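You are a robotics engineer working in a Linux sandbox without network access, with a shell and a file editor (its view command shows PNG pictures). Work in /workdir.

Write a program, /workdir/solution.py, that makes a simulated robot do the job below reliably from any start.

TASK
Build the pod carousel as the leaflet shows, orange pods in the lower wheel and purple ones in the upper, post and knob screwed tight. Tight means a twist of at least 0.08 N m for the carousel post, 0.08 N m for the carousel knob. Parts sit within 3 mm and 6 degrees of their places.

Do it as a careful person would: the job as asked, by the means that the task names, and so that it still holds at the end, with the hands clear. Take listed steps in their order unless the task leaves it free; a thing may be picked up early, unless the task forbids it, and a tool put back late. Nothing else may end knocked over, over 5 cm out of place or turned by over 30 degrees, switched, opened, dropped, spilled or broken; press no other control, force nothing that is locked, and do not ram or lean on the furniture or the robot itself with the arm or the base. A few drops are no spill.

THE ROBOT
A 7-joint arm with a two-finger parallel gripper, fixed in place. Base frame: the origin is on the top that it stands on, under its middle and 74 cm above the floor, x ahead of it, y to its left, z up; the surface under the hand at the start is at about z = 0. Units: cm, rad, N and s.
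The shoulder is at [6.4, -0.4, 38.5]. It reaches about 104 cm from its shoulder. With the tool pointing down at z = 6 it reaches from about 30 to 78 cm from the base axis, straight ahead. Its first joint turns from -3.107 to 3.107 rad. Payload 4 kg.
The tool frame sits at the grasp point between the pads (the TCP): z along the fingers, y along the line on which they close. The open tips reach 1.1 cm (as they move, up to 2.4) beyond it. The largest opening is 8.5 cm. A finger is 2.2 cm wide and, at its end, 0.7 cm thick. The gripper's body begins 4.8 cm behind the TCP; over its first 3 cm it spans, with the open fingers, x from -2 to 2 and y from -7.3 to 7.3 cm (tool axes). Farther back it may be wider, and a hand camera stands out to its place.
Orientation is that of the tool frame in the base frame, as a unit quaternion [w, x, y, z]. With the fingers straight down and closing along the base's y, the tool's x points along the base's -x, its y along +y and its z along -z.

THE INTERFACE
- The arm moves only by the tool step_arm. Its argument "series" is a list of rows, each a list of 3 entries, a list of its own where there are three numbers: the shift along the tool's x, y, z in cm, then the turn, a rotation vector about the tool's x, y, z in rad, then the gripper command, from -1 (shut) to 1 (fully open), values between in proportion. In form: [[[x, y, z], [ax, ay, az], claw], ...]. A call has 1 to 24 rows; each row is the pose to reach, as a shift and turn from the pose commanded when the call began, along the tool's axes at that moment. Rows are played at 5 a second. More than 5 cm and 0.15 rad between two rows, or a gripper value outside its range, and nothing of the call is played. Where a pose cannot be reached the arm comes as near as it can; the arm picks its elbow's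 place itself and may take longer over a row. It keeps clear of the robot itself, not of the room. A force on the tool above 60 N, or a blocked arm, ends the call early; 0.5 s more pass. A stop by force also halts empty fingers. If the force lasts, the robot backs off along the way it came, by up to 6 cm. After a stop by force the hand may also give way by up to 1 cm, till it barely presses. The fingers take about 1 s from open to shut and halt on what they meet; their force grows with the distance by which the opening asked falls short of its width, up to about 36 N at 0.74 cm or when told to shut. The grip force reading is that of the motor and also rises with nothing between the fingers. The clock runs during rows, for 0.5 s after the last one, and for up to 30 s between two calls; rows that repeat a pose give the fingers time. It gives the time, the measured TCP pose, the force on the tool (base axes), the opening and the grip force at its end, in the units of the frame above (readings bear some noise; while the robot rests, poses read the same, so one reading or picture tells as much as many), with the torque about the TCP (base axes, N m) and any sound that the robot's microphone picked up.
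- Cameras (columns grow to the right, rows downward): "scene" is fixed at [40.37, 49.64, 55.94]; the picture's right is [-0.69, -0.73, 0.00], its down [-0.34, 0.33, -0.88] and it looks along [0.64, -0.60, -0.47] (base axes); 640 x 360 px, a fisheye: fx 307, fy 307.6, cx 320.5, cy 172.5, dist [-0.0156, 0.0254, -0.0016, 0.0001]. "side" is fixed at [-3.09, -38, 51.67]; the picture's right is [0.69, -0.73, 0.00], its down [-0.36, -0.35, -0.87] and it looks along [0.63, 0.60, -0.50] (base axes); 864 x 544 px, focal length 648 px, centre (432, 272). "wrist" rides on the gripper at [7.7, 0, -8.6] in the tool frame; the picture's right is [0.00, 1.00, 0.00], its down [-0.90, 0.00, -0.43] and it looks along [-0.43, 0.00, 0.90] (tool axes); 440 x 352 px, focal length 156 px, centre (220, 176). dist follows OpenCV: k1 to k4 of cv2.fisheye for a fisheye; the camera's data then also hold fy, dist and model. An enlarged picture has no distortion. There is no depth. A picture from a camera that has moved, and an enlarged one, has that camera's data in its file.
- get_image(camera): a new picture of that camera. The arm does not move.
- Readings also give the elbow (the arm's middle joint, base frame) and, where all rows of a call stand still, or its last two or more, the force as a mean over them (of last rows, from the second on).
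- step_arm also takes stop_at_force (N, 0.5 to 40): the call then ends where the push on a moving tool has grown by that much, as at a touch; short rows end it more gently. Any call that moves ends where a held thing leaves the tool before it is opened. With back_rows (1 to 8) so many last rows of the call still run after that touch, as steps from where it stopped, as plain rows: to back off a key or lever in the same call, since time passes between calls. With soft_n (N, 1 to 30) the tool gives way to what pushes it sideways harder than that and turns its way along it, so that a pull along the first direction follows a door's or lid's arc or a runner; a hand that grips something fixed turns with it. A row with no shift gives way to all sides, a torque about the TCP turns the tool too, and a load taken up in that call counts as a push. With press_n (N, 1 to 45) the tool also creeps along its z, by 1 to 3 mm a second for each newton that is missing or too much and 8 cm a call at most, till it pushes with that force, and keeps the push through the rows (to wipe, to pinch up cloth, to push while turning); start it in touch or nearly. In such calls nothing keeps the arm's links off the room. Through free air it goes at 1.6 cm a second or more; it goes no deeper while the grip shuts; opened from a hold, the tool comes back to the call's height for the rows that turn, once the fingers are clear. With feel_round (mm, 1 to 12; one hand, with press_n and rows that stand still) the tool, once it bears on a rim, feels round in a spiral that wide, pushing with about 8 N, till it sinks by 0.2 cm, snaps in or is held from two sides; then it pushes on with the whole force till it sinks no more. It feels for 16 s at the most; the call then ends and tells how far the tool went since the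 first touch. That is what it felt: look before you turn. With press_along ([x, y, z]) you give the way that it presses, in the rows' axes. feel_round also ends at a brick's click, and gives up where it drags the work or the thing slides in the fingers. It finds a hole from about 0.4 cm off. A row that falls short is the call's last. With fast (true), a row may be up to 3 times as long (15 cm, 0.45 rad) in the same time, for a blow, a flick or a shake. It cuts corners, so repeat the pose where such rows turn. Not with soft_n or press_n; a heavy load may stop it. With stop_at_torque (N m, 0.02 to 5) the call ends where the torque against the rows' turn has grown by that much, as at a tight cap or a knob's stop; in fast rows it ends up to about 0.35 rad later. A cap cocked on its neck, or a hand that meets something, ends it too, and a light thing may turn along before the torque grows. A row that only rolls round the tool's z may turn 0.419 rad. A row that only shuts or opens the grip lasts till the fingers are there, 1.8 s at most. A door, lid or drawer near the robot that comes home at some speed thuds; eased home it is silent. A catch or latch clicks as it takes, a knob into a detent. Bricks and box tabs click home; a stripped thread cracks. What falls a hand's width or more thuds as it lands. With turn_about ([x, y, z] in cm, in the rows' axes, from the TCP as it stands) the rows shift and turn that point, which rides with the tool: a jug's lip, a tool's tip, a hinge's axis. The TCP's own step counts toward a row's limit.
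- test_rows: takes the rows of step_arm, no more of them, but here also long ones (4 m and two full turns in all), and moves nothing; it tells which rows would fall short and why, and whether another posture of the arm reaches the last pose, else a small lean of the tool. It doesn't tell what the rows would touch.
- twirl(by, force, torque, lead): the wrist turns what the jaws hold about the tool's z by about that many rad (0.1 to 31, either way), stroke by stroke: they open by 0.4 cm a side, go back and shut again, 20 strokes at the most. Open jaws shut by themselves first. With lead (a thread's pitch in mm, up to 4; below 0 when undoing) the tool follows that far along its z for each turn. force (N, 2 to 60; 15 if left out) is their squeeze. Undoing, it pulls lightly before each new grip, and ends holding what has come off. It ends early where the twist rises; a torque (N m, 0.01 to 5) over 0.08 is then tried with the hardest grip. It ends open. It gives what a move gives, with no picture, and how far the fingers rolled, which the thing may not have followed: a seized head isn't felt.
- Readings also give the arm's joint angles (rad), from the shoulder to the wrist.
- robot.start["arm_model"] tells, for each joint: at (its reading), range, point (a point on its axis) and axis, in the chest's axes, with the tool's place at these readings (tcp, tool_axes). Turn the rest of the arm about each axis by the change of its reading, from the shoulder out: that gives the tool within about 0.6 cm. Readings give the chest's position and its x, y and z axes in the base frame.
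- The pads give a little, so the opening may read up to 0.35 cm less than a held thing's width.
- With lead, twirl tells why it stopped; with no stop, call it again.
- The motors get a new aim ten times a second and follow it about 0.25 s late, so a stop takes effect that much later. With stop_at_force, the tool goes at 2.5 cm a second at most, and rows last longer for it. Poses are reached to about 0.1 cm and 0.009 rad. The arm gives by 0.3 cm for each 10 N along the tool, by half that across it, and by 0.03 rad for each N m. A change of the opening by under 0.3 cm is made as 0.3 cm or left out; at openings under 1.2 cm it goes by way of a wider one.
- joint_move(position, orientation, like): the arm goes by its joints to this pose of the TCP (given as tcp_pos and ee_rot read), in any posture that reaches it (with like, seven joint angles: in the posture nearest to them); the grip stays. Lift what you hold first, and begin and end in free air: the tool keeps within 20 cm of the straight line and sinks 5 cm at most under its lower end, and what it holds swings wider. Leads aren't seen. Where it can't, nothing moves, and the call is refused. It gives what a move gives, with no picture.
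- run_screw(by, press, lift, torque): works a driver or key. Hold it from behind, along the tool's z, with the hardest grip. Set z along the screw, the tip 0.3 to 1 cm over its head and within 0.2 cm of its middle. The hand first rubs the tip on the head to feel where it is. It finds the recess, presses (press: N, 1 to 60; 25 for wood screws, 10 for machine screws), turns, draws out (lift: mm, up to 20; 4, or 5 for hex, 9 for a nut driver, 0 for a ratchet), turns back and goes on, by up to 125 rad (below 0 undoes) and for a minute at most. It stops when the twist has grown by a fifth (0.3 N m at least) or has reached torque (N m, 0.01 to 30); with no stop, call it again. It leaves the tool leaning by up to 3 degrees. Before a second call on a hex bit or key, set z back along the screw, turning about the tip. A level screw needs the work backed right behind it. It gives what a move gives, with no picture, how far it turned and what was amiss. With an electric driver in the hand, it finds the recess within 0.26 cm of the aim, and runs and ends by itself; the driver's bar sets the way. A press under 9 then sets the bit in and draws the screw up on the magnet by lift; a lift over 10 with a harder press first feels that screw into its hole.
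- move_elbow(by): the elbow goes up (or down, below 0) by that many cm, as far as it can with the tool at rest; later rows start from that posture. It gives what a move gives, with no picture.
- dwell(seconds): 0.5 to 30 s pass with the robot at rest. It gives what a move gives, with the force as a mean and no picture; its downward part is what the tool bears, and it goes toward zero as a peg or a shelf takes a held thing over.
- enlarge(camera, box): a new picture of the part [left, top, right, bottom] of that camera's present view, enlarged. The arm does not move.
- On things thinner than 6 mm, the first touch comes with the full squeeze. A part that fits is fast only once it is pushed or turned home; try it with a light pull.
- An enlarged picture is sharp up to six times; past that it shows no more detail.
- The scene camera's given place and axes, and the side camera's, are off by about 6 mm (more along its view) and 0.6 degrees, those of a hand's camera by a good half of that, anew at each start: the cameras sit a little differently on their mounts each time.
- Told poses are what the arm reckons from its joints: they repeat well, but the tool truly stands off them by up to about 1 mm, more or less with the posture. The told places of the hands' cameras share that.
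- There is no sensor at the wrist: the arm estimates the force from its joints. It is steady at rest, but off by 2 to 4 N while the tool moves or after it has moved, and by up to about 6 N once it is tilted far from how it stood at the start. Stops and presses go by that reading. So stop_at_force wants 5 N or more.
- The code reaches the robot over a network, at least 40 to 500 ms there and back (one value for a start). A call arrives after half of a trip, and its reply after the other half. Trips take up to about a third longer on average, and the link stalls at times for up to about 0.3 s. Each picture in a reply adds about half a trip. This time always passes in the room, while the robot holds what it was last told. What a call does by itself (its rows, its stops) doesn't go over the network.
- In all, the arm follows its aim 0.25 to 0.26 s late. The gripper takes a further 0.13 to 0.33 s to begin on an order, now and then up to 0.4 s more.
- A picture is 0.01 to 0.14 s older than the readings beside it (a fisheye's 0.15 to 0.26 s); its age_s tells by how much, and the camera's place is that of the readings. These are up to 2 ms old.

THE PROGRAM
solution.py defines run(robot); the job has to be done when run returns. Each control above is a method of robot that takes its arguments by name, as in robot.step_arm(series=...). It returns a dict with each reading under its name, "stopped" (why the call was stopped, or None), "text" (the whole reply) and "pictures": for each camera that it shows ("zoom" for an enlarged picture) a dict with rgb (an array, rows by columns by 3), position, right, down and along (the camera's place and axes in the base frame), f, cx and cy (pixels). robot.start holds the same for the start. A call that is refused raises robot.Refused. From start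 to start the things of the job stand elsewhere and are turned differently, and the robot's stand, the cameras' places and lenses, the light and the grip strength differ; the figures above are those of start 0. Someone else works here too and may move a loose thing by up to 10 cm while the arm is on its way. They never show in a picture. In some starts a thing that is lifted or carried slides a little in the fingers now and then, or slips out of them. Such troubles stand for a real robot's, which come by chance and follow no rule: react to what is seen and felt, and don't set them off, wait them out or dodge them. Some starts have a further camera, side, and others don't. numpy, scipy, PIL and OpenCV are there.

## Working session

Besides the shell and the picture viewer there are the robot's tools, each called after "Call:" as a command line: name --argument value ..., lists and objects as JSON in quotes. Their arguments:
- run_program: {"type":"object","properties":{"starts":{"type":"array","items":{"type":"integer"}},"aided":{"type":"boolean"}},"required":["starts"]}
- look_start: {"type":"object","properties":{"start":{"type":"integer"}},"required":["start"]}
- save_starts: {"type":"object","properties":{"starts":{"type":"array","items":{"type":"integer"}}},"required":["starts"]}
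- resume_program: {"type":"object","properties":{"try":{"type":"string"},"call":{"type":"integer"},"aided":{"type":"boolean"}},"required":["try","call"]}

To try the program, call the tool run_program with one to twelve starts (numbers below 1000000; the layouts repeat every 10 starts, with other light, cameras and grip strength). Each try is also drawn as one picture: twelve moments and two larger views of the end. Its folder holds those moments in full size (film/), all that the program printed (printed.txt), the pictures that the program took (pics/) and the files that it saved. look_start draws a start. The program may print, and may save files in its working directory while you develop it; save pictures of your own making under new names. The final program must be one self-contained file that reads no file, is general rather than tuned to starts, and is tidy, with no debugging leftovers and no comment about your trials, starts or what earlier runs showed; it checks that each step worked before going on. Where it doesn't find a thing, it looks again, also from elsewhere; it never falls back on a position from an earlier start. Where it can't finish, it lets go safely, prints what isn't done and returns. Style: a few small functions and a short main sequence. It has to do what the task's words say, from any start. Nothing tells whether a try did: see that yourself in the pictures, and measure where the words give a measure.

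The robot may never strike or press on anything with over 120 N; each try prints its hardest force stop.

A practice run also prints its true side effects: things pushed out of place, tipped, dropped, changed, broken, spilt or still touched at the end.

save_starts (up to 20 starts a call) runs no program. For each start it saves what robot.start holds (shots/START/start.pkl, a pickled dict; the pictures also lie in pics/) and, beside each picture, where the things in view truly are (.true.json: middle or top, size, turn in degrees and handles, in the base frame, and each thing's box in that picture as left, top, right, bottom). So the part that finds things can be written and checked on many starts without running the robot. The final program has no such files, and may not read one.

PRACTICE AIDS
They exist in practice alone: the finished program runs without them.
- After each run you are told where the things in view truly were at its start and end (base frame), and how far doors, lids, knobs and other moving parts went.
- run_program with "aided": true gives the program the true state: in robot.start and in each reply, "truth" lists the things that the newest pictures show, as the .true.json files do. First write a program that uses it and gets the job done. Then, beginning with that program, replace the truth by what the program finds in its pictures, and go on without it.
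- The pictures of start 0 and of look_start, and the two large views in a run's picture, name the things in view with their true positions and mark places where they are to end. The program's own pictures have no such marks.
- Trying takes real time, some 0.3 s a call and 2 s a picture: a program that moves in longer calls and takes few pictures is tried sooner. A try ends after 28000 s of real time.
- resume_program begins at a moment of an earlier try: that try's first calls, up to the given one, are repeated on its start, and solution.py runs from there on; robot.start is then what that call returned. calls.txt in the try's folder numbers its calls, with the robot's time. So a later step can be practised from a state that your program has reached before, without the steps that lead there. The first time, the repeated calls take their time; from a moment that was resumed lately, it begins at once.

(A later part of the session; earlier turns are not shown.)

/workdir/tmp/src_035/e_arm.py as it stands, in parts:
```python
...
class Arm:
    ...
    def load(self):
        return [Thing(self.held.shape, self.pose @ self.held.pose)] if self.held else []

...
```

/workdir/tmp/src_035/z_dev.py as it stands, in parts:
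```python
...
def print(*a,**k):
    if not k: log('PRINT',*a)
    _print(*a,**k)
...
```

Call:
run_program --starts '[230,231,232,233,234,235,236,237,238,239]'

```text
start 230: the program ran to its end; ended at 1191 s after 450 calls; force stops 0; side effects: none; picture: runs/035_start230/film.png
truly, at the start (base frame, cm): carousel foot middle [52.9, 17.2, 1.4], turned -134.0 degrees; brass bearing middle [62.6, 43.4, 0.6], turned 23.0 degrees; spacer sleeve middle [55.5, -16.4, 2.2], turned 103.0 degrees; pod wheel middle [74.3, 18.4, 1.2], turned -90.0 degrees; hazelnut coffee pod middle [86.8, 36.0, 2.2], turned 4.0 degrees; hazelnut coffee pod middle [74.7, 50.1, 2.2], turned 119.0 degrees; hazelnut coffee pod middle [67.1, 37.2, 2.2], turned -85.0 degrees; hazelnut coffee pod middle [50.5, 35.8, 2.2], turned 111.0 degrees; pod wheel middle [58.0, 2.1, 1.2], turned -90.0 degrees; espresso coffee pod middle [35.3, 1.3, 2.2], turned -113.0 degrees; espresso coffee pod middle [48.5, -12.1, 2.2], turned -151.0 degrees; espresso coffee pod middle [25.0, 25.5, 2.2], turned -85.0 degrees; espresso coffee pod middle [30.3, -9.3, 2.2], turned 129.0 degrees; carousel post middle [35.7, 19.5, 1.1], turned -82.0 degrees; carousel knob middle [61.6, 27.5, 1.5], turned -74.0 degrees; carousel leaflet middle [79.6, -3.2, 13.3], turned -135.0 degrees
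truly, at the end (base frame, cm): carousel foot middle [52.9, 17.1, 1.4], turned -138.0 degrees; brass bearing middle [52.9, 17.1, 3.8], turned -67.0 degrees; spacer sleeve middle [52.9, 17.1, 9.0], turned -139.0 degrees; pod wheel middle [52.9, 17.1, 12.4], turned -131.0 degrees; hazelnut coffee pod middle [57.2, 13.8, 7.0], turned 57.0 degrees; hazelnut coffee pod middle [56.2, 21.3, 7.0], turned -36.0 degrees; hazelnut coffee pod middle [48.7, 20.7, 7.0], turned -23.0 degrees; hazelnut coffee pod middle [49.7, 12.9, 7.0], turned 42.0 degrees; pod wheel middle [52.9, 17.1, 5.6], turned -39.0 degrees; espresso coffee pod middle [48.8, 20.6, 13.8], turned -55.0 degrees; espresso coffee pod middle [49.3, 13.0, 13.8], turned -117.0 degrees; espresso coffee pod middle [56.5, 21.2, 13.8], turned -36.0 degrees; espresso coffee pod middle [57.0, 13.7, 13.8], turned 151.0 degrees; carousel post middle [52.9, 17.1, 8.4], turned -129.0 degrees; carousel knob middle [52.9, 17.1, 16.3], turned 28.0 degrees; carousel leaflet middle [79.6, -3.2, 13.3], turned -135.0 degrees

start 231: the program ran to its end; ended at 1632 s after 585 calls; force stops 1, the hardest at 60 N; side effects: none; picture: runs/035_start231/film.png
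truly, at the start (base frame, cm): carousel foot middle [51.3, 12.0, 1.4], turned -141.0 degrees; brass bearing middle [78.1, 23.0, 0.6], turned -4.0 degrees; spacer sleeve middle [26.1, -8.9, 2.2], turned -101.0 degrees; pod wheel middle [67.2, 11.3, 1.2], turned -90.0 degrees; hazelnut coffee pod middle [80.3, 44.6, 2.2], turned -35.0 degrees; hazelnut coffee pod middle [47.6, 26.4, 2.2], turned -31.0 degrees; hazelnut coffee pod middle [47.4, 42.7, 2.2], turned -48.0 degrees; hazelnut coffee pod middle [62.1, 42.2, 2.2], turned 44.0 degrees; pod wheel middle [50.9, -5.0, 1.2], turned -90.0 degrees; espresso coffee pod middle [22.8, 19.1, 2.2], turned 87.0 degrees; espresso coffee pod middle [27.1, 3.2, 2.2], turned -122.0 degrees; espresso coffee pod middle [44.5, -23.1, 2.2], turned 160.0 degrees; espresso coffee pod middle [26.1, -20.2, 2.2], turned 141.0 degrees; carousel post middle [36.3, 21.4, 1.1], turned 175.0 degrees; carousel knob middle [60.5, 29.4, 1.5], turned 136.0 degrees
truly, at the end (base frame, cm): carousel foot middle [51.5, 11.9, 1.4], turned -153.0 degrees; brass bearing middle [51.5, 11.9, 3.8], turned -78.0 degrees; spacer sleeve middle [51.5, 12.0, 9.0], turned -107.0 degrees; pod wheel middle [51.4, 12.0, 12.4], turned -82.0 degrees; hazelnut coffee pod middle [52.3, 6.5, 7.0], turned 4.0 degrees; hazelnut coffee pod middle [57.0, 12.8, 7.0], turned -176.0 degrees; hazelnut coffee pod middle [46.0, 11.1, 7.0], turned -145.0 degrees; hazelnut coffee pod middle [50.6, 17.4, 7.0], turned 19.0 degrees; pod wheel middle [51.4, 12.0, 5.6], turned -171.0 degrees; espresso coffee pod middle [50.7, 17.3, 13.8], turned 145.0 degrees; espresso coffee pod middle [57.0, 12.7, 13.8], turned -63.0 degrees; espresso coffee pod middle [52.3, 6.5, 13.8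], turned 166.0 degrees; espresso coffee pod middle [46.0, 11.3, 13.8], turned 103.0 degrees; carousel post middle [51.5, 11.9, 8.4], turned -39.0 degrees; carousel knob middle [51.5, 11.9, 16.3], turned -107.0 degrees; carousel leaflet middle [72.5, -10.3, 13.3], turned -135.0 degrees
Trying again: the post left the fingers
Trying again: the post slid in the fingers
Trying again: the wheel left the fingers

start 232: the program ran to its end; ended at 1164 s after 464 calls; force stops 0; side effects: none; picture: runs/035_start232/film.png
truly, at the start (base frame, cm): carousel foot middle [52.8, 22.6, 1.4], turned -133.0 degrees; brass bearing middle [74.1, 46.9, 0.6], turned -169.0 degrees; spacer sleeve middle [37.9, 16.2, 2.2], turned 26.0 degrees; pod wheel middle [70.7, 21.9, 1.2], turned -90.0 degrees; hazelnut coffee pod middle [59.9, 34.5, 2.2], turned -168.0 degrees; hazelnut coffee pod middle [51.7, 39.5, 2.2], turned -140.0 degrees; hazelnut coffee pod middle [86.0, 43.8, 2.2], turned -154.0 degrees; hazelnut coffee pod middle [63.2, 50.3, 2.2], turned 164.0 degrees; pod wheel middle [53.5, 4.9, 1.2], turned -98.0 degrees; espresso coffee pod middle [30.7, 22.6, 2.2], turned 89.0 degrees; espresso coffee pod middle [52.0, -16.5, 2.2], turned -122.0 degrees; espresso coffee pod middle [36.2, 29.0, 2.2], turned 13.0 degrees; espresso coffee pod middle [26.7, 11.4, 2.2], turned 157.0 degrees; carousel post middle [34.9, -7.9, 1.1], turned -123.0 degrees; carousel knob middle [45.0, 34.1, 1.5], turned 151.0 degrees; thumb nut middle [14.8, -7.8, 0.7], turned 45.0 degrees
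truly, at the end (base frame, cm): carousel foot middle [52.8, 22.8, 1.4], turned -142.0 degrees; brass bearing middle [52.8, 22.7, 3.8], turned 86.0 degrees; spacer sleeve middle [52.8, 22.8, 9.0], turned -24.0 degrees; pod wheel middle [52.8, 22.7, 12.4], turned -147.0 degrees; hazelnut coffee pod middle [49.8, 27.4, 7.0], turned -142.0 degrees; hazelnut coffee pod middle [48.3, 19.8, 7.0], turned 135.0 degrees; hazelnut coffee pod middle [55.7, 18.2, 7.0], turned -62.0 degrees; hazelnut coffee pod middle [57.5, 25.7, 7.0], turned -11.0 degrees; pod wheel middle [52.9, 22.8, 5.6], turned -147.0 degrees; espresso coffee pod middle [48.3, 19.7, 13.8], turned 59.0 degrees; espresso coffee pod middle [55.8, 18.2, 13.8], turned -77.0 degrees; espresso coffee pod middle [49.8, 27.4, 13.8], turned 23.0 degrees; espresso coffee pod middle [57.5, 25.7, 13.8], turned -153.0 degrees; carousel post middle [52.8, 22.8, 8.4], turned -72.0 degrees; carousel knob middle [52.8, 22.8, 16.3], turned 83.0 degrees; carousel leaflet middle [76.1, 0.3, 13.3], turned -135.0 degrees

start 233: the program ran to its end; ended at 1170 s after 454 calls; force stops 0; side effects: none; picture: runs/035_start233/film.png
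truly, at the start (base frame, cm): carousel foot middle [52.0, 20.8, 1.4], turned -132.0 degrees; brass bearing middle [49.7, 49.3, 0.6], turned -158.0 degrees; spacer sleeve middle [33.5, -10.2, 2.2], turned -44.0 degrees; pod wheel middle [67.2, 18.4, 1.2], turned -90.0 degrees; hazelnut coffee pod middle [90.3, 27.7, 2.2], turned 166.0 degrees; hazelnut coffee pod middle [80.9, 35.0, 2.2], turned -22.0 degrees; hazelnut coffee pod middle [38.6, 29.1, 2.2], turned 80.0 degrees; hazelnut coffee pod middle [72.9, 37.3, 2.2], turned 139.0 degrees; pod wheel middle [44.5, -1.1, 1.2], turned 39.0 degrees; espresso coffee pod middle [29.7, 24.6, 2.2], turned -115.0 degrees; espresso coffee pod middle [24.8, 15.0, 2.2], turned -45.0 degrees; espresso coffee pod middle [25.3, 2.4, 2.2], turned -27.0 degrees; espresso coffee pod middle [35.6, -17.7, 2.2], turned 88.0 degrees; carousel post middle [38.7, 13.2, 1.1], turned -21.0 degrees; carousel knob middle [61.1, 43.8, 1.5], turned -29.0 degrees; carousel leaflet middle [73.4, -4.3, 13.3], turned -135.0 degrees
truly, at the end (base frame, cm): carousel foot middle [52.1, 20.7, 1.4], turned -140.0 degrees; brass bearing middle [52.2, 20.7, 3.8], turned 149.0 degrees; spacer sleeve middle [52.1, 20.7, 9.0], turned 21.0 degrees; pod wheel middle [52.2, 20.7, 12.4], turned -53.0 degrees; hazelnut coffee pod middle [56.5, 23.9, 7.0], turned 72.0 degrees; hazelnut coffee pod middle [55.5, 16.3, 7.0], turned 40.0 degrees; hazelnut coffee pod middle [47.8, 17.4, 7.0], turned 40.0 degrees; hazelnut coffee pod middle [48.8, 25.1, 7.0], turned 11.0 degrees; pod wheel middle [52.1, 20.7, 5.6], turned -143.0 degrees; espresso coffee pod middle [48.8, 25.1, 13.8], turned 165.0 degrees; espresso coffee pod middle [55.5, 16.3, 13.8], turned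 -3.0 degrees; espresso coffee pod middle [56.5, 24.1, 13.8], turned 66.0 degrees; espresso coffee pod middle [47.8, 17.4, 13.8], turned 76.0 degrees; carousel post middle [52.1, 20.7, 8.4], turned -83.0 degrees; carousel knob middle [52.1, 20.7, 16.3], turned 102.0 degrees; carousel leaflet middle [73.4, -4.3, 13.3], turned -135.0 degrees

start 234: the program ran to its end; ended at 1184 s after 470 calls; force stops 0; side effects: none; picture: runs/035_start234/film.png
truly, at the start (base frame, cm): carousel foot middle [39.7, -3.9, 1.4], turned -42.0 degrees; brass bearing middle [12.6, 30.9, 0.6], turned 110.0 degrees; spacer sleeve middle [70.3, -21.2, 2.2], turned -7.0 degrees; pod wheel middle [41.7, 14.1, 1.2], turned 0.0 degrees; hazelnut coffee pod middle [21.6, 0.7, 2.2], turned 99.0 degrees; hazelnut coffee pod middle [15.9, 16.4, 2.2], turned -19.0 degrees; hazelnut coffee pod middle [32.4, 31.2, 2.2], turned 163.0 degrees; hazelnut coffee pod middle [22.3, 24.5, 2.2], turned 41.0 degrees; pod wheel middle [58.0, -2.1, 1.2], turned 0.0 degrees; espresso coffee pod middle [65.1, -38.3, 2.2], turned -39.0 degrees; espresso coffee pod middle [44.4, -16.6, 2.2], turned -157.0 degrees; espresso coffee pod middle [46.2, -28.9, 2.2], turned 22.0 degrees; espresso coffee pod middle [36.2, -22.1, 2.2], turned 82.0 degrees; carousel post middle [24.5, -14.0, 1.1], turned -59.0 degrees; carousel knob middle [28.4, 4.6, 1.5], turned -121.0 degrees; thumb nut middle [71.4, -41.7, 0.7], turned 135.0 degrees
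truly, at the end (base frame, cm): carousel foot middle [39.6, -3.8, 1.4], turned -46.0 degrees; brass bearing middle [39.6, -3.8, 3.8], turned 133.0 degrees; spacer sleeve middle [39.6, -3.7, 9.0], turned -116.0 degrees; pod wheel middle [39.7, -3.7, 12.4], turned -39.0 degrees; hazelnut coffee pod middle [35.5, -0.4, 7.0], turned 104.0 degrees; hazelnut coffee pod middle [36.2, -7.8, 7.0], turned -150.0 degrees; hazelnut coffee pod middle [43.0, 0.6, 7.0], turned 120.0 degrees; hazelnut coffee pod middle [43.8, -7.0, 7.0], turned -36.0 degrees; pod wheel middle [39.6, -3.7, 5.6], turned 51.0 degrees; espresso coffee pod middle [44.1, -7.2, 13.8], turned -118.0 degrees; espresso coffee pod middle [43.2, 0.6, 13.8], turned -157.0 degrees; espresso coffee pod middle [36.2, -8.0, 13.8], turned -2.0 degrees; espresso coffee pod middle [35.4, -0.1, 13.8], turned 98.0 degrees; carousel post middle [39.6, -3.8, 8.4], turned 107.0 degrees; carousel knob middle [39.6, -3.8, 16.3], turned 81.0 degrees; carousel leaflet middle [63.9, 20.0, 13.3], turned -44.0 degrees
Trying again: the post left the fingers
Trying again: the post slid in the fingers
Trying again: the post left the fingers

start 235: the program ran to its end; ended at 1146 s after 465 calls; force stops 0; side effects: none; picture: runs/035_start235/film.png
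truly, at the start (base frame, cm): carousel foot middle [16.2, -51.3, 1.4], turned 127.0 degrees; brass bearing middle [38.3, -78.0, 0.6], turned -26.0 degrees; spacer sleeve middle [-14.7, -36.1, 2.2], turned -77.0 degrees; pod wheel middle [11.3, -67.2, 1.2], turned -180.0 degrees; hazelnut coffee pod middle [33.7, -54.1, 2.2], turned 84.0 degrees; hazelnut coffee pod middle [25.2, -40.9, 2.2], turned -30.0 degrees; hazelnut coffee pod middle [42.0, -57.8, 2.2], turned -74.0 degrees; hazelnut coffee pod middle [46.7, -71.6, 2.2], turned -96.0 degrees; pod wheel middle [-3.5, -49.3, 1.2], turned 176.0 degrees; espresso coffee pod middle [12.1, -23.7, 2.2], turned -111.0 degrees; espresso coffee pod middle [-22.1, -43.4, 2.2], turned -97.0 degrees; espresso coffee pod middle [-11.2, -30.3, 2.2], turned 145.0 degrees; espresso coffee pod middle [7.1, -34.7, 2.2], turned 30.0 degrees; carousel post middle [-6.6, -22.1, 1.1], turned 108.0 degrees; carousel knob middle [28.4, -83.2, 1.5], turned 97.0 degrees
truly, at the end (base frame, cm): carousel foot middle [16.2, -51.3, 1.4], turned 122.0 degrees; brass bearing middle [16.2, -51.3, 3.8], turned -128.0 degrees; spacer sleeve middle [16.2, -51.3, 9.0], turned -55.0 degrees; pod wheel middle [16.2, -51.3, 12.4], turned -175.0 degrees; hazelnut coffee pod middle [16.5, -56.8, 7.0], turned -26.0 degrees; hazelnut coffee pod middle [15.7, -45.8, 7.0], turned -39.0 degrees; hazelnut coffee pod middle [21.6, -50.9, 7.0], turned -100.0 degrees; hazelnut coffee pod middle [10.7, -51.8, 7.0], turned -42.0 degrees; pod wheel middle [16.1, -51.3, 5.6], turned -175.0 degrees; espresso coffee pod middle [16.6, -56.8, 13.8], turned -119.0 degrees; espresso coffee pod middle [10.6, -51.8, 13.8], turned -70.0 degrees; espresso coffee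 pod middle [21.5, -50.8, 13.8], turned 71.0 degrees; espresso coffee pod middle [15.7, -45.9, 13.8], turned -22.0 degrees; carousel post middle [16.2, -51.3, 8.4], turned -166.0 degrees; carousel knob middle [16.2, -51.3, 16.3], turned 19.0 degrees; carousel leaflet middle [-10.3, -73.5, 13.3], turned 135.0 degrees

start 236: the program ran to its end; ended at 1245 s after 472 calls; force stops 0; side effects: none; picture: runs/035_start236/film.png
truly, at the start (base frame, cm): carousel foot middle [52.3, 11.2, 1.4], turned -129.0 degrees; brass bearing middle [89.4, 12.0, 0.6], turned 97.0 degrees; spacer sleeve middle [30.4, 11.5, 2.2], turned 61.0 degrees; pod wheel middle [67.2, 11.3, 1.2], turned -90.0 degrees; hazelnut coffee pod middle [48.6, 45.6, 2.2], turned 2.0 degrees; hazelnut coffee pod middle [86.5, 30.8, 2.2], turned 171.0 degrees; hazelnut coffee pod middle [56.9, 25.9, 2.2], turned -92.0 degrees; hazelnut coffee pod middle [63.0, 47.8, 2.2], turned 79.0 degrees; pod wheel middle [50.9, -5.0, 1.2], turned -90.0 degrees; espresso coffee pod middle [34.1, 17.7, 2.2], turned -88.0 degrees; espresso coffee pod middle [27.4, -17.1, 2.2], turned -117.0 degrees; espresso coffee pod middle [38.5, -19.9, 2.2], turned -148.0 degrees; espresso coffee pod middle [34.8, -11.8, 2.2], turned 160.0 degrees; carousel post middle [31.9, -1.0, 1.1], turned 57.0 degrees; carousel knob middle [43.0, 27.8, 1.5], turned 22.0 degrees; carousel leaflet middle [73.6, -9.6, 13.3], turned -136.0 degrees
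truly, at the end (base frame, cm): carousel foot middle [52.4, 11.2, 1.4], turned -138.0 degrees; brass bearing middle [52.5, 11.2, 3.8], turned 39.0 degrees; spacer sleeve middle [52.4, 11.2, 9.0], turned 109.0 degrees; pod wheel middle [52.4, 11.2, 12.4], turned -142.0 degrees; hazelnut coffee pod middle [56.8, 14.5, 7.0], turned -122.0 degrees; hazelnut coffee pod middle [55.9, 6.9, 7.0], turned -104.0 degrees; hazelnut coffee pod middle [48.1, 7.8, 7.0], turned 74.0 degrees; hazelnut coffee pod middle [49.1, 15.5, 7.0], turned 130.0 degrees; pod wheel middle [52.5, 11.2, 5.6], turned -52.0 degrees; espresso coffee pod middle [49.1, 15.6, 13.8], turned -61.0 degrees; espresso coffee pod middle [56.8, 14.5, 13.8], turned 62.0 degrees; espresso coffee pod middle [48.1, 7.9, 13.8], turned -154.0 degrees; espresso coffee pod middle [55.8, 7.0, 13.8], turned 150.0 degrees; carousel post middle [52.4, 11.2, 8.4], turned -147.0 degrees; carousel knob middle [52.4, 11.2, 16.3], turned -155.0 degrees; carousel leaflet middle [73.5, -10.3, 13.3], turned -136.0 degrees

start 237: the program ran to its end; ended at 1137 s after 458 calls; force stops 0; side effects: none; picture: runs/035_start237/film.png
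truly, at the start (base frame, cm): carousel foot middle [52.5, 10.4, 1.4], turned -157.0 degrees; brass bearing middle [77.0, 40.5, 0.6], turned 153.0 degrees; spacer sleeve middle [42.4, -19.6, 2.2], turned -13.0 degrees; pod wheel middle [67.2, 11.3, 1.2], turned -90.0 degrees; hazelnut coffee pod middle [72.8, 29.1, 2.2], turned 165.0 degrees; hazelnut coffee pod middle [57.7, 27.5, 2.2], turned 112.0 degrees; hazelnut coffee pod middle [85.0, 16.4, 2.2], turned -154.0 degrees; hazelnut coffee pod middle [61.4, 46.1, 2.2], turned -7.0 degrees; pod wheel middle [50.9, -5.0, 1.2], turned -90.0 degrees; espresso coffee pod middle [28.9, -4.2, 2.2], turned -32.0 degrees; espresso coffee pod middle [16.4, 6.9, 2.2], turned 114.0 degrees; espresso coffee pod middle [37.6, 20.2, 2.2], turned 124.0 degrees; espresso coffee pod middle [34.9, -16.0, 2.2], turned -156.0 degrees; carousel post middle [45.3, 39.4, 1.1], turned -60.0 degrees; carousel knob middle [46.2, 22.8, 1.5], turned -170.0 degrees; nylon bush middle [20.1, -27.2, 0.5], turned -135.0 degrees
truly, at the end (base frame, cm): carousel foot middle [52.6, 10.3, 1.4], turned -166.0 degrees; brass bearing middle [52.6, 10.3, 3.8], turned 42.0 degrees; spacer sleeve middle [52.6, 10.3, 9.0], turned 20.0 degrees; pod wheel middle [52.6, 10.3, 12.4], turned -159.0 degrees; hazelnut coffee pod middle [50.7, 15.5, 7.0], turned -134.0 degrees; hazelnut coffee pod middle [47.6, 8.3, 7.0], turned 37.0 degrees; hazelnut coffee pod middle [54.6, 5.2, 7.0], turned -100.0 degrees; hazelnut coffee pod middle [57.7, 12.2, 7.0], turned 100.0 degrees; pod wheel middle [52.6, 10.3, 5.6], turned -69.0 degrees; espresso coffee pod middle [50.7, 15.5, 13.8], turned -76.0 degrees; espresso coffee pod middle [57.8, 12.2, 13.8], turned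 -155.0 degrees; espresso coffee pod middle [47.4, 8.4, 13.8], turned 109.0 degrees; espresso coffee pod middle [54.7, 5.2, 13.8], turned -178.0 degrees; carousel post middle [52.6, 10.3, 8.4], turned 151.0 degrees; carousel knob middle [52.6, 10.3, 16.3], turned 105.0 degrees; carousel leaflet middle [72.3, -12.1, 13.3], turned -134.0 degrees

start 238: the program ran to its end; ended at 1211 s after 482 calls; force stops 0; side effects: none; picture: runs/035_start238/film.png
truly, at the start (base frame, cm): carousel foot middle [48.3, 18.2, 1.4], turned -127.0 degrees; brass bearing middle [62.8, 41.7, 0.6], turned -133.0 degrees; spacer sleeve middle [19.9, 10.9, 2.2], turned -113.0 degrees; pod wheel middle [69.0, 22.5, 1.2], turned -76.0 degrees; hazelnut coffee pod middle [34.3, 16.4, 2.2], turned 136.0 degrees; hazelnut coffee pod middle [90.1, 28.2, 2.2], turned 120.0 degrees; hazelnut coffee pod middle [70.0, 34.1, 2.2], turned -137.0 degrees; hazelnut coffee pod middle [80.9, 32.5, 2.2], turned -121.0 degrees; pod wheel middle [50.9, 2.1, 1.2], turned -90.0 degrees; espresso coffee pod middle [23.8, 24.3, 2.2], turned -145.0 degrees; espresso coffee pod middle [34.1, -8.9, 2.2], turned 152.0 degrees; espresso coffee pod middle [41.0, 33.8, 2.2], turned -160.0 degrees; espresso coffee pod middle [31.0, -1.7, 2.2], turned 40.0 degrees; carousel post middle [28.0, 6.9, 1.1], turned -174.0 degrees; carousel knob middle [54.7, 31.4, 1.5], turned -65.0 degrees
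truly, at the end (base frame, cm): carousel foot middle [48.3, 18.2, 1.4], turned -133.0 degrees; brass bearing middle [48.2, 18.1, 3.8], turned 163.0 degrees; spacer sleeve middle [48.3, 18.1, 9.0], turned -43.0 degrees; pod wheel middle [48.3, 18.1, 12.4], turned -118.0 degrees; hazelnut coffee pod middle [45.7, 13.2, 7.0], turned -163.0 degrees; hazelnut coffee pod middle [53.1, 15.6, 7.0], turned 177.0 degrees; hazelnut coffee pod middle [43.3, 20.7, 7.0], turned -69.0 degrees; hazelnut coffee pod middle [50.8, 22.9, 7.0], turned 132.0 degrees; pod wheel middle [48.2, 18.1, 5.6], turned -118.0 degrees; espresso coffee pod middle [43.3, 20.6, 13.8], turned -162.0 degrees; espresso coffee pod middle [45.7, 13.3, 13.8], turned 127.0 degrees; espresso coffee pod middle [50.8, 22.9, 13.8], turned -175.0 degrees; espresso coffee pod middle [53.0, 15.6, 13.8], turned -20.0 degrees; carousel post middle [48.3, 18.2, 8.4], turned 98.0 degrees; carousel knob middle [48.3, 18.2, 16.3], turned 93.0 degrees; carousel leaflet middle [71.2, -5.8, 13.3], turned -134.0 degrees
Trying again: the fingers missed the orange pod

start 239: the program ran to its end; ended at 1393 s after 578 calls; force stops 0; side effects: none; picture: runs/035_start239/film.png
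truly, at the start (base frame, cm): carousel foot middle [42.4, -6.9, 1.4], turned -33.0 degrees; brass bearing middle [17.1, 21.8, 0.6], turned 60.0 degrees; spacer sleeve middle [50.0, -16.3, 2.2], turned 163.0 degrees; pod wheel middle [37.4, 15.5, 1.2], turned -61.0 degrees; hazelnut coffee pod middle [34.5, -17.9, 2.2], turned -160.0 degrees; hazelnut coffee pod middle [17.0, 1.3, 2.2], turned 128.0 degrees; hazelnut coffee pod middle [29.5, 34.9, 2.2], turned -40.0 degrees; hazelnut coffee pod middle [20.7, 9.3, 2.2], turned -129.0 degrees; pod wheel middle [62.2, -8.1, 1.2], turned 24.0 degrees; espresso coffee pod middle [51.9, -33.2, 2.2], turned -37.0 degrees; espresso coffee pod middle [45.0, -27.4, 2.2], turned 48.0 degrees; espresso coffee pod middle [64.8, -36.4, 2.2], turned -61.0 degrees; espresso coffee pod middle [79.3, -3.0, 2.2], turned 179.0 degrees; carousel post middle [24.6, -0.2, 1.1], turned 138.0 degrees; carousel knob middle [27.2, -9.9, 1.5], turned -44.0 degrees
truly, at the end (base frame, cm): carousel foot middle [42.7, -6.2, 1.4], turned -52.0 degrees; brass bearing middle [42.7, -6.2, 3.8], turned 78.0 degrees; spacer sleeve middle [42.7, -6.2, 9.0], turned -144.0 degrees; pod wheel middle [42.7, -6.3, 5.6], turned -91.0 degrees; hazelnut coffee pod middle [42.7, -11.8, 7.0], turned 165.0 degrees; hazelnut coffee pod middle [42.9, -0.7, 7.0], turned 178.0 degrees; hazelnut coffee pod middle [48.2, -6.4, 7.0], turned -87.0 degrees; hazelnut coffee pod middle [37.3, -6.3, 7.0], turned 126.0 degrees; pod wheel middle [42.7, -6.3, 12.4], turned -1.0 degrees; espresso coffee pod middle [42.9, -0.8, 13.8], turned -8.0 degrees; espresso coffee pod middle [37.4, -6.1, 13.8], turned 55.0 degrees; espresso coffee pod middle [48.3, -6.4, 13.8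], turned -72.0 degrees; espresso coffee pod middle [42.8, -11.9, 13.8], turned -179.0 degrees; carousel post middle [42.7, -6.2, 8.4], turned -139.0 degrees; carousel knob middle [42.7, -6.2, 16.3], turned -122.0 degrees; carousel leaflet middle [64.6, 20.2, 13.3], turned -45.0 degrees
Trying again: the fingers missed the orange pod
Trying again: found no hold on the orange pod
```

```bash
cd /workdir; ls runs/035_start231 | head; head -5 runs/035_start231/calls.txt; grep -n -i -E "stop|force" runs/035_start231/calls.txt | head -20; cat runs/035_start231/printed.txt; ls runs/035_start231/pics | wc -l
```

```text
calls.txt
film
film.png
pics
printed.txt
solution.py
1 1.0 s step_arm
2 2.5 s joint_move
3 2.9 s get_image
4 8.7 s joint_move
5 9.1 s get_image
Trying again: the post left the fingers
Trying again: the post slid in the fingers
Trying again: the wheel left the fingers
328
```

View /workdir/runs/035_start231/film.png

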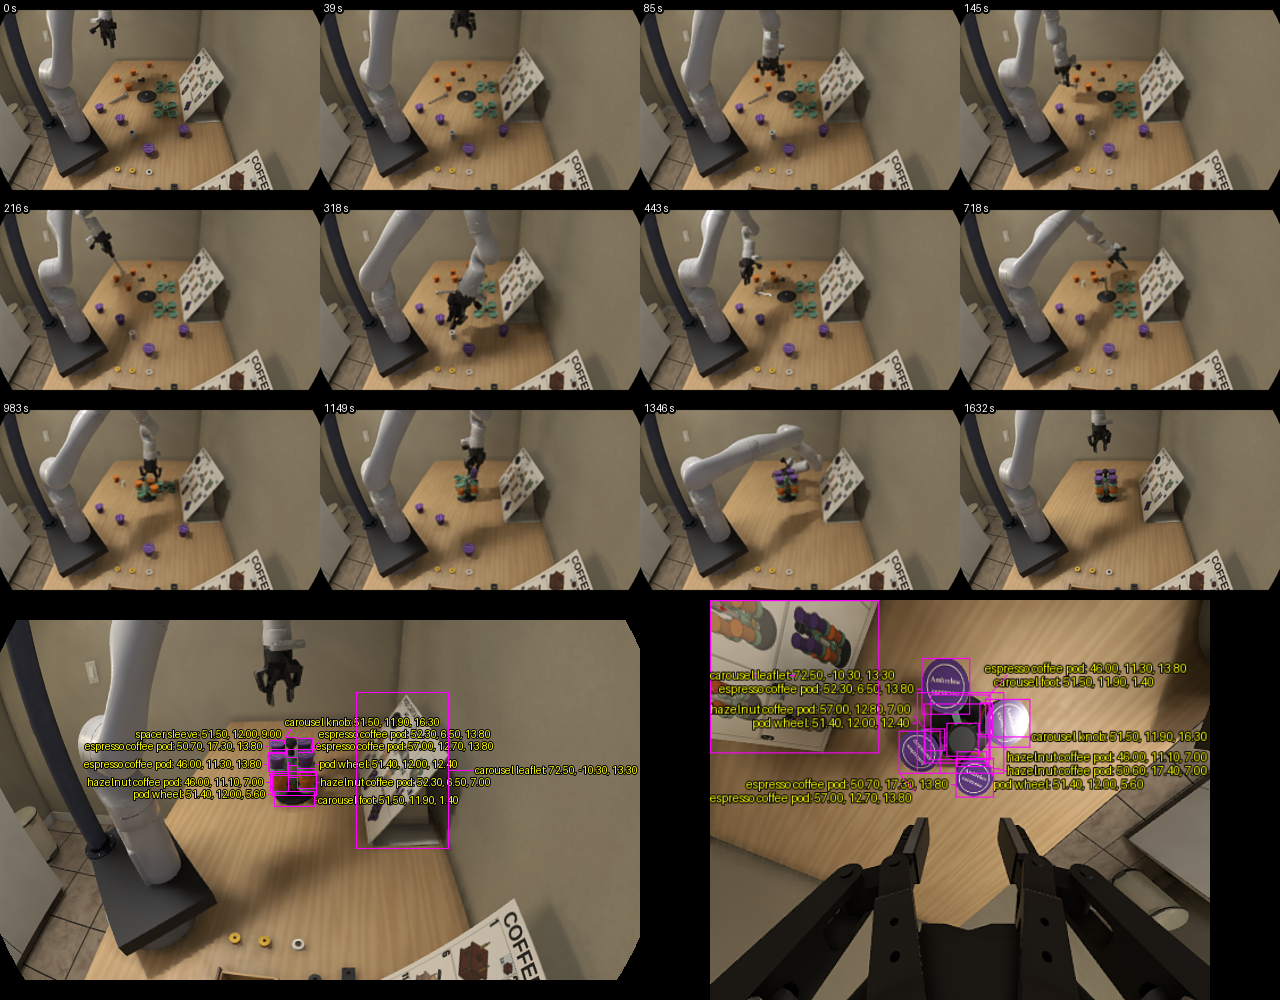

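View /workdir/runs/035_start239/film.png

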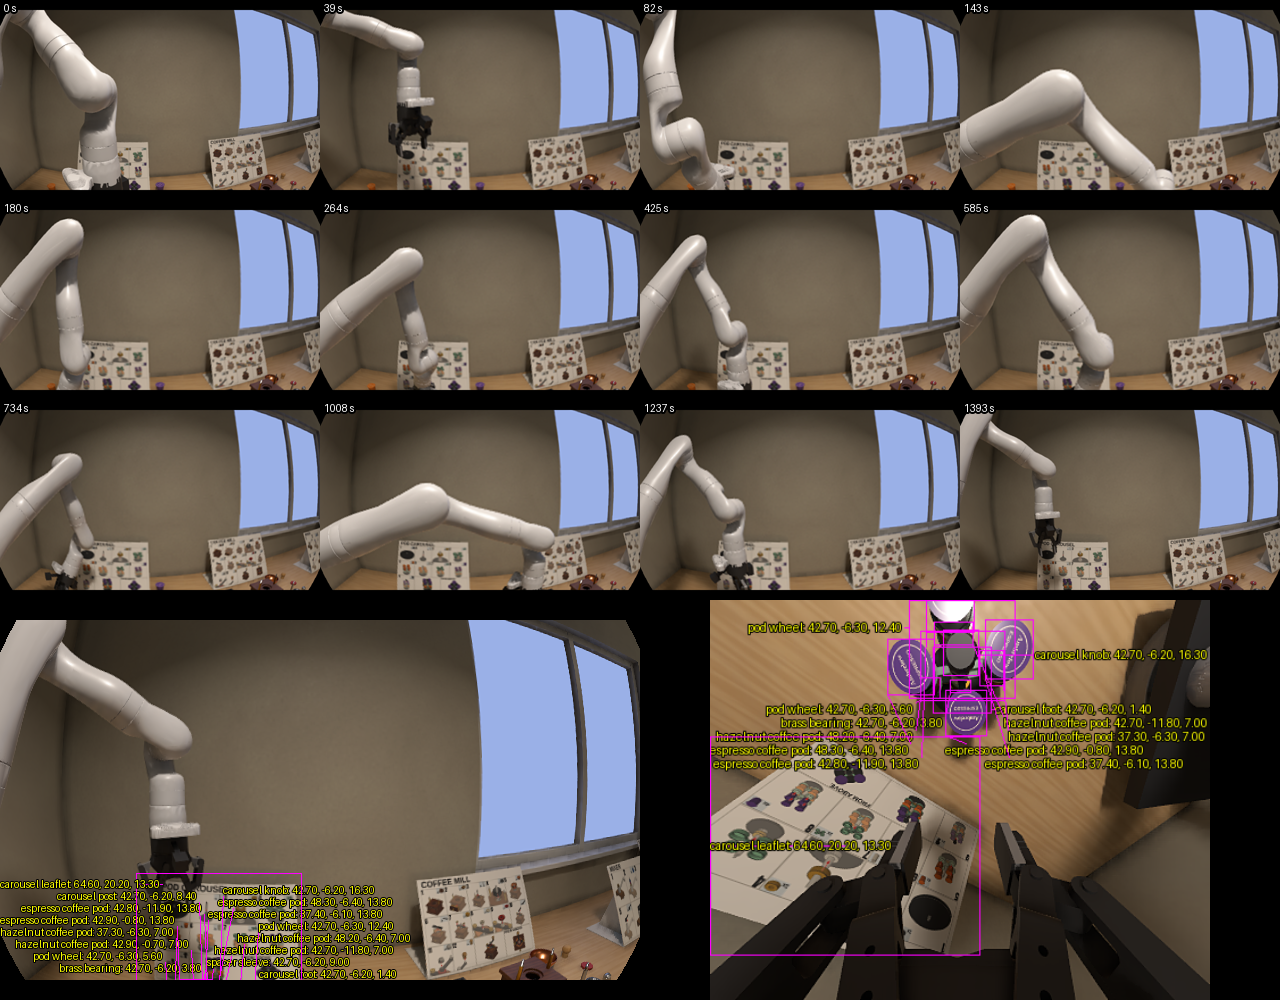

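```bash
cd /workdir; cat tmp/m.py | head -20; cat mont.py; ls runs/035_start231/pics | grep png | tr '\n' ' ' | cut -c1-2600; python - <<'EOF'
L=[l.split() for l in open('/workdir/runs/035_start231/calls.txt')]
out=[];p=0;pt=0
for n,t,_,k in L:
    t=float(t)
    if k in('get_image','enlarge'): p+=1; out.append(f'[{p}]')
    else: out.append(f'{n}{k[0]}{t-pt:.0f}')
    pt=t
print(' '.join(out))
EOF
```

```text
import sys,glob,cv2,numpy as np
d=glob.glob(f'/workdir/runs/{sys.argv[1]}*')[0]; cols=int(sys.argv[2]); w=int(sys.argv[3])
ims=[]
for a in sys.argv[4:]:
    f=glob.glob(f'{d}/pics/{int(a):03d}_*.png')[0]; im=cv2.imread(f); im=cv2.resize(im,(w,int(w*0.8)),interpolation=cv2.INTER_AREA)
    cv2.putText(im,a,(5,25),0,0.8,(0,255,255),2); ims.append(im)
while len(ims)%cols: ims.append(ims[0]*0)
cv2.imwrite('/workdir/tmp/a.png',np.vstack([np.hstack(ims[i:i+cols]) for i in range(0,len(ims),cols)]))
import sys,cv2,numpy as np,glob
def mont(files,out,cols,w,gamma=0.7):
    ims=[]
    for f in files:
        im=cv2.imread(f) if isinstance(f,str) else f
        im=(255*(im/255.)**gamma).astype(np.uint8)
        im=cv2.resize(im,(w,int(w*im.shape[0]/im.shape[1])),interpolation=cv2.INTER_AREA if im.shape[1]>w else cv2.INTER_CUBIC)
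        if isinstance(f,str): cv2.putText(im,f.split('/')[-1][:-4],(3,14),0,0.5,(0,255,255),1)
        ims.append(im)
    h=max(i.shape[0] for i in ims); ims=[np.pad(i,((0,h-i.shape[0]),(0,0),(0,0))) for i in ims]
    while len(ims)%cols: ims.append(ims[0]*0)
    cv2.imwrite(out,np.vstack([np.hstack(ims[i:i+cols]) for i in range(0,len(ims),cols)]))
if __name__=='__main__':
    mont(sys.argv[4:],sys.argv[1],int(sys.argv[2]),int(sys.argv[3]))
000_scene.png 000_side.png 000_wrist.png 003_wrist.png 006_wrist.png 009_wrist.png 012_wrist.png 014_zoom.png 017_zoom.png 018_zoom.png 021_zoom.png 022_zoom.png 025_zoom.png 026_zoom.png 029_zoom.png 030_zoom.png 033_zoom.png 034_zoom.png 037_zoom.png 039_zoom.png 042_zoom.png 046_zoom.png 050_zoom.png 053_zoom.png 055_zoom.png 059_zoom.png 066_wrist.png 067_zoom.png 078_zoom.png 079_zoom.png 083_zoom.png 095_wrist.png 096_zoom.png 104_zoom.png 105_wrist.png 108_zoom.png 109_wrist.png 114_wrist.png 115_zoom.png 117_wrist.png 118_zoom.png 121_wrist.png 122_zoom.png 125_wrist.png 126_zoom.png 136_zoom.png 137_wrist.png 141_wrist.png 142_zoom.png 144_wrist.png 145_zoom.png 147_wrist.png 148_zoom.png 151_wrist.png 152_zoom.png 161_zoom.png 163_zoom.png 171_wrist.png 172_zoom.png 182_zoom.png 183_zoom.png 184_zoom.png 185_zoom.png 191_zoom.png 192_zoom.png 202_wrist.png 204_wrist.png 206_wrist.png 210_wrist.png 211_zoom.png 221_zoom.png 222_zoom.png 224_zoom.png 225_zoom.png 237_wrist.png 238_zoom.png 246_zoom.png 248_zoom.png 249_zoom.png 266_zoom.png 270_wrist.png 271_zoom.png 283_zoom.png 284_zoom.png 293_zoom.png 296_wrist.png 297_zoom.png 304_zoom.png 305_wrist.png 307_zoom.png 309_zoom.png 312_wrist.png 313_zoom.png 326_zoom.png 328_zoom.png 329_zoom.png 330_zoom.png 339_zoom.png 342_wrist.png 343_zoom.png 352_zoom.png 354_zoom.png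 361_zoom.png 365_wrist.png 366_zoom.png 376_zoom.png 377_zoom.png 386_zoom.png 389_wrist.png 390_zoom.png 400_zoom.png 401_zoom.png 409_zoom.png 412_wrist.png 413_zoom.png 421_zoom.png 423_zoom.png 424_zoom.png 431_zoom.png 435_wrist.png 436_zoom.png 445_zoom.png 446_zoom.png 454_zoom.png 457_wrist.png 458_zoom.png 469_zoom.png 470_zoom.png 472_zoom.png 473_zoom.png 474_zoom.png 481_zoom.png 485_wrist.png 486_zoom.png 496_zoom.png 497_zoom.png 504_zoom.png 507_wrist.png 508_zoom.png 518_zoom.png 519_zoom.png 526_zoom.png 531_wrist.png 532_zoom.png 542_zoom.png 543_zoom.png 550_zoom.png 554_wrist.png 555_zoom.png 565_zoom.png 567_zoom.png 568_zoom.png 575_zoom.png 580_wrist.png 581_zoom.png 583_wrist.png 584_zoom.png 595_zoom.png 607_wrist.png 608_zoom.png 616_zoom.png 621_zoom.png 622_zoom.png 640_zoom.png 
1s1 2j2 [1] 4j6 [2] 6j6 [3] 8j6 [4] 10j4 [5] 12j2 [6] [7] 15j5 [8] [9] 18j5 [10] [11] 21j5 [12] [13] 24j5 [14] [15] 27j14 [16] 29j3 [17] 31j4 [18] 33j4 34j3 [19] 36j5 37j4 [20] 39j4 [21] 41j4 [22] 43j3 44j2 [23] 46j18 47j3 48j3 49s2 [24] [25] 52s3 53s2 54s2 55s1 56s2 57j3 58j3 59j3 [26] [27] 62s17 [28] 64s4 65s3 66s2 67s2 68s2 69j3 70j3 71s1 72s2 [29] [30] 75s3 76s2 77s2 78s1 79s2 80j1 [31] [32] 83j6 [33] [34] 86j5 87j4 88s2 [35] [36] 91j4 [37] [38] 94j6 [39] [40] 97j8 98s2 [41] [42] 101s5 102s4 103s3 104s4 105s3 106s2 107j2 [43] [44] 110j8 111s2 [45] [46] 114j2 [47] [48] 117j5 [49] [50] 120j10 [51] [52] 123s3 124s2 125s2 126s1 127s2 128j2 129j2 [53] 131s3 [54] 133s3 134s3 135s2 136s2 137j3 138s2 [55] [56] 141s3 142s2 143s2 144s1 145s2 146j3 147j3 148j4 [57] [58] [59] [60] 153s8 154j2 155j2 156s1 [61] [62] 159s9 160s3 161s2 162s2 163s2 164j3 165s1 166s2 [63] 168j3 [64] 170j4 [65] 172j8 173j4 [66] [67] 176s6 177s2 178s2 179s1 180s3 181j3 182j3 183j3 [68] [69] 186s14 [70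] [71] 189s10 190s3 191s2 192s2 193s2 194j3 195j3 196j3 197s1 198s2 [72] [73] 201s3 202s2 203s2 204s1 205s1 206j2 [74] 208s4 [75] [76] 211s2 212s2 213s2 214t71 215t61 216s1 217s2 218s2 219s2 220s2 221t12 222s2 223s2 224j3 [77] 226j4 227j3 228s2 [78] [79] 231s2 232s2 233s2 234s1 235j2 236j2 237s2 238j2 239j2 240s1 [80] [81] 243s2 244s6 245s4 246s2 247s2 248s2 249j3 [82] 251j3 252s1 [83] [84] 255s3 256s2 257s2 258s1 259s2 260j2 [85] [86] 263j6 [87] 265s1 [88] 267j4 268s2 [89] [90] 271s3 272s2 273s2 274s1 275s3 276j4 277j4 278j4 279j4 280j4 281j4 [91] 283s6 [92] [93] [94] 287s1 288s6 289s3 290s2 291s2 292s2 293j2 [95] 295j6 296s2 [96] [97] 299s3 300s2 301s2 302s1 303s2 304j3 305j3 306s1 [98] [99] 309s2 310s2 311s2 312s2 313s1 314j3 [100] 316j4 317j2 318s2 [101] [102] 321s3 322s3 323s2 324s1 325s2 326j3 327j2 328j2 329s1 [103] [104] 332s2 333s2 334s2 335s2 336s2 337s1 338j2 [105] 340j4 341s2 [106] [107] 344s3 345s2 346s2 347s1 348s2 349j3 350j3 351j3 352s1 [108] [109] 355s2 356s2 357s2 358s2 359s1 360j2 [110] 362j4 363s2 [111] [112] 366s3 367s2 368s2 369s1 370s2 371j2 372j2 [113] 374s5 [114] [115] 377s2 378s2 379s2 380s2 381s1 382j2 [116] 384j8 385s2 [117] [118] 388s3 389s2 390s2 391s1 392j2 393s2 394j2 395s1 [119] [120] 398s2 399s6 400s2 401s2 402s2 403s2 404j2 [121] 406j4 407s2 [122] [123] 410s2 411s2 412s2 413s1 414s1 415s1 416s2 417j2 418j2 [124] [125] 421s4 [126] [127] [128] 425s2 426s3 427s2 428s2 429s1 430j2 [129] 432j4 433j2 434s2 [130] [131] 437s3 438s2 439s2 440s1 441j2 442s2 443j2 444s1 [132] [133] 447s2 448s2 449s2 450s2 451s1 452j2 [134] 454j7 455s2 [135] [136] 458s3 459s2 460s2 461s1 462j2 463j2 464s2 465j2 466s1 [137] [138] 469s2 470s2 471s2 472s2 473s1 474j2 [139] 476j4 477j3 478s2 [140] [141] 481s3 482s2 483s2 484s1 485j2 486j2 487s2 488j2 489s1 [142] [143]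 492s2 493s2 494s2 495s2 496s1 497j3 [144] 499j5 500j3 501s2 [145] [146] 504s3 505s2 506s2 507s1 508j2 509j2 510s2 511j2 [147] 513s5 [148] [149] 516s2 517s2 518s2 519s2 520s1 521j2 [150] 523j6 524j5 525s1 526s2 [151] [152] 529j2 [153] [154] 532s3 533s2 534s2 535s1 536s1 537j3 538j3 539j4 540j4 541s1 [155] 543s3 544s2 545s3 546s2 547s2 548s2 549j2 550j2 551s1 552s2 [156] [157] 555s3 556s3 557s2 558s1 559s2 560j2 561j2 [158] 563s5 564s2 565j2 566s1 [159] [160] 569s2 570s2 571s2 572t61 573t76 574t67 575s2 576s2 577s2 578s2 579s2 580t14 581s1 582s2 583j3 [161] 585s2
```

```bash
cd /workdir; cat > tmp/o.py <<'EOF'
import sys,glob,cv2,numpy as np,json
d=glob.glob(f'/workdir/runs/{sys.argv[1]}*')[0]; cols=int(sys.argv[2]); w=int(sys.argv[3])
F=sorted(f for f in glob.glob(d+'/pics/*.png') if '/000_' not in f); ims=[]
N=[n for a in sys.argv[4:] for n in (range(int(a.split('-')[0]),int(a.split('-')[-1])+1))]
for a in N:
    im=cv2.imread(F[a-1]); im=cv2.resize(im,(w,int(w*0.8)),interpolation=cv2.INTER_AREA); P=json.load(open(F[a-1][:-4]+'.json'))
    cv2.putText(im,'%d %s'%(a,np.round(P['position']).astype(int).tolist()),(3,14),0,0.45,(0,255,255),1); ims.append(im)
while len(ims)%cols: ims.append(ims[0]*0)
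cv2.imwrite('/workdir/tmp/a.png',np.vstack([np.hstack(ims[i:i+cols]) for i in range(0,len(ims),cols)]))
EOF
python tmp/o.py 035_start231 8 220 24-63
```

```text
(no output)
```

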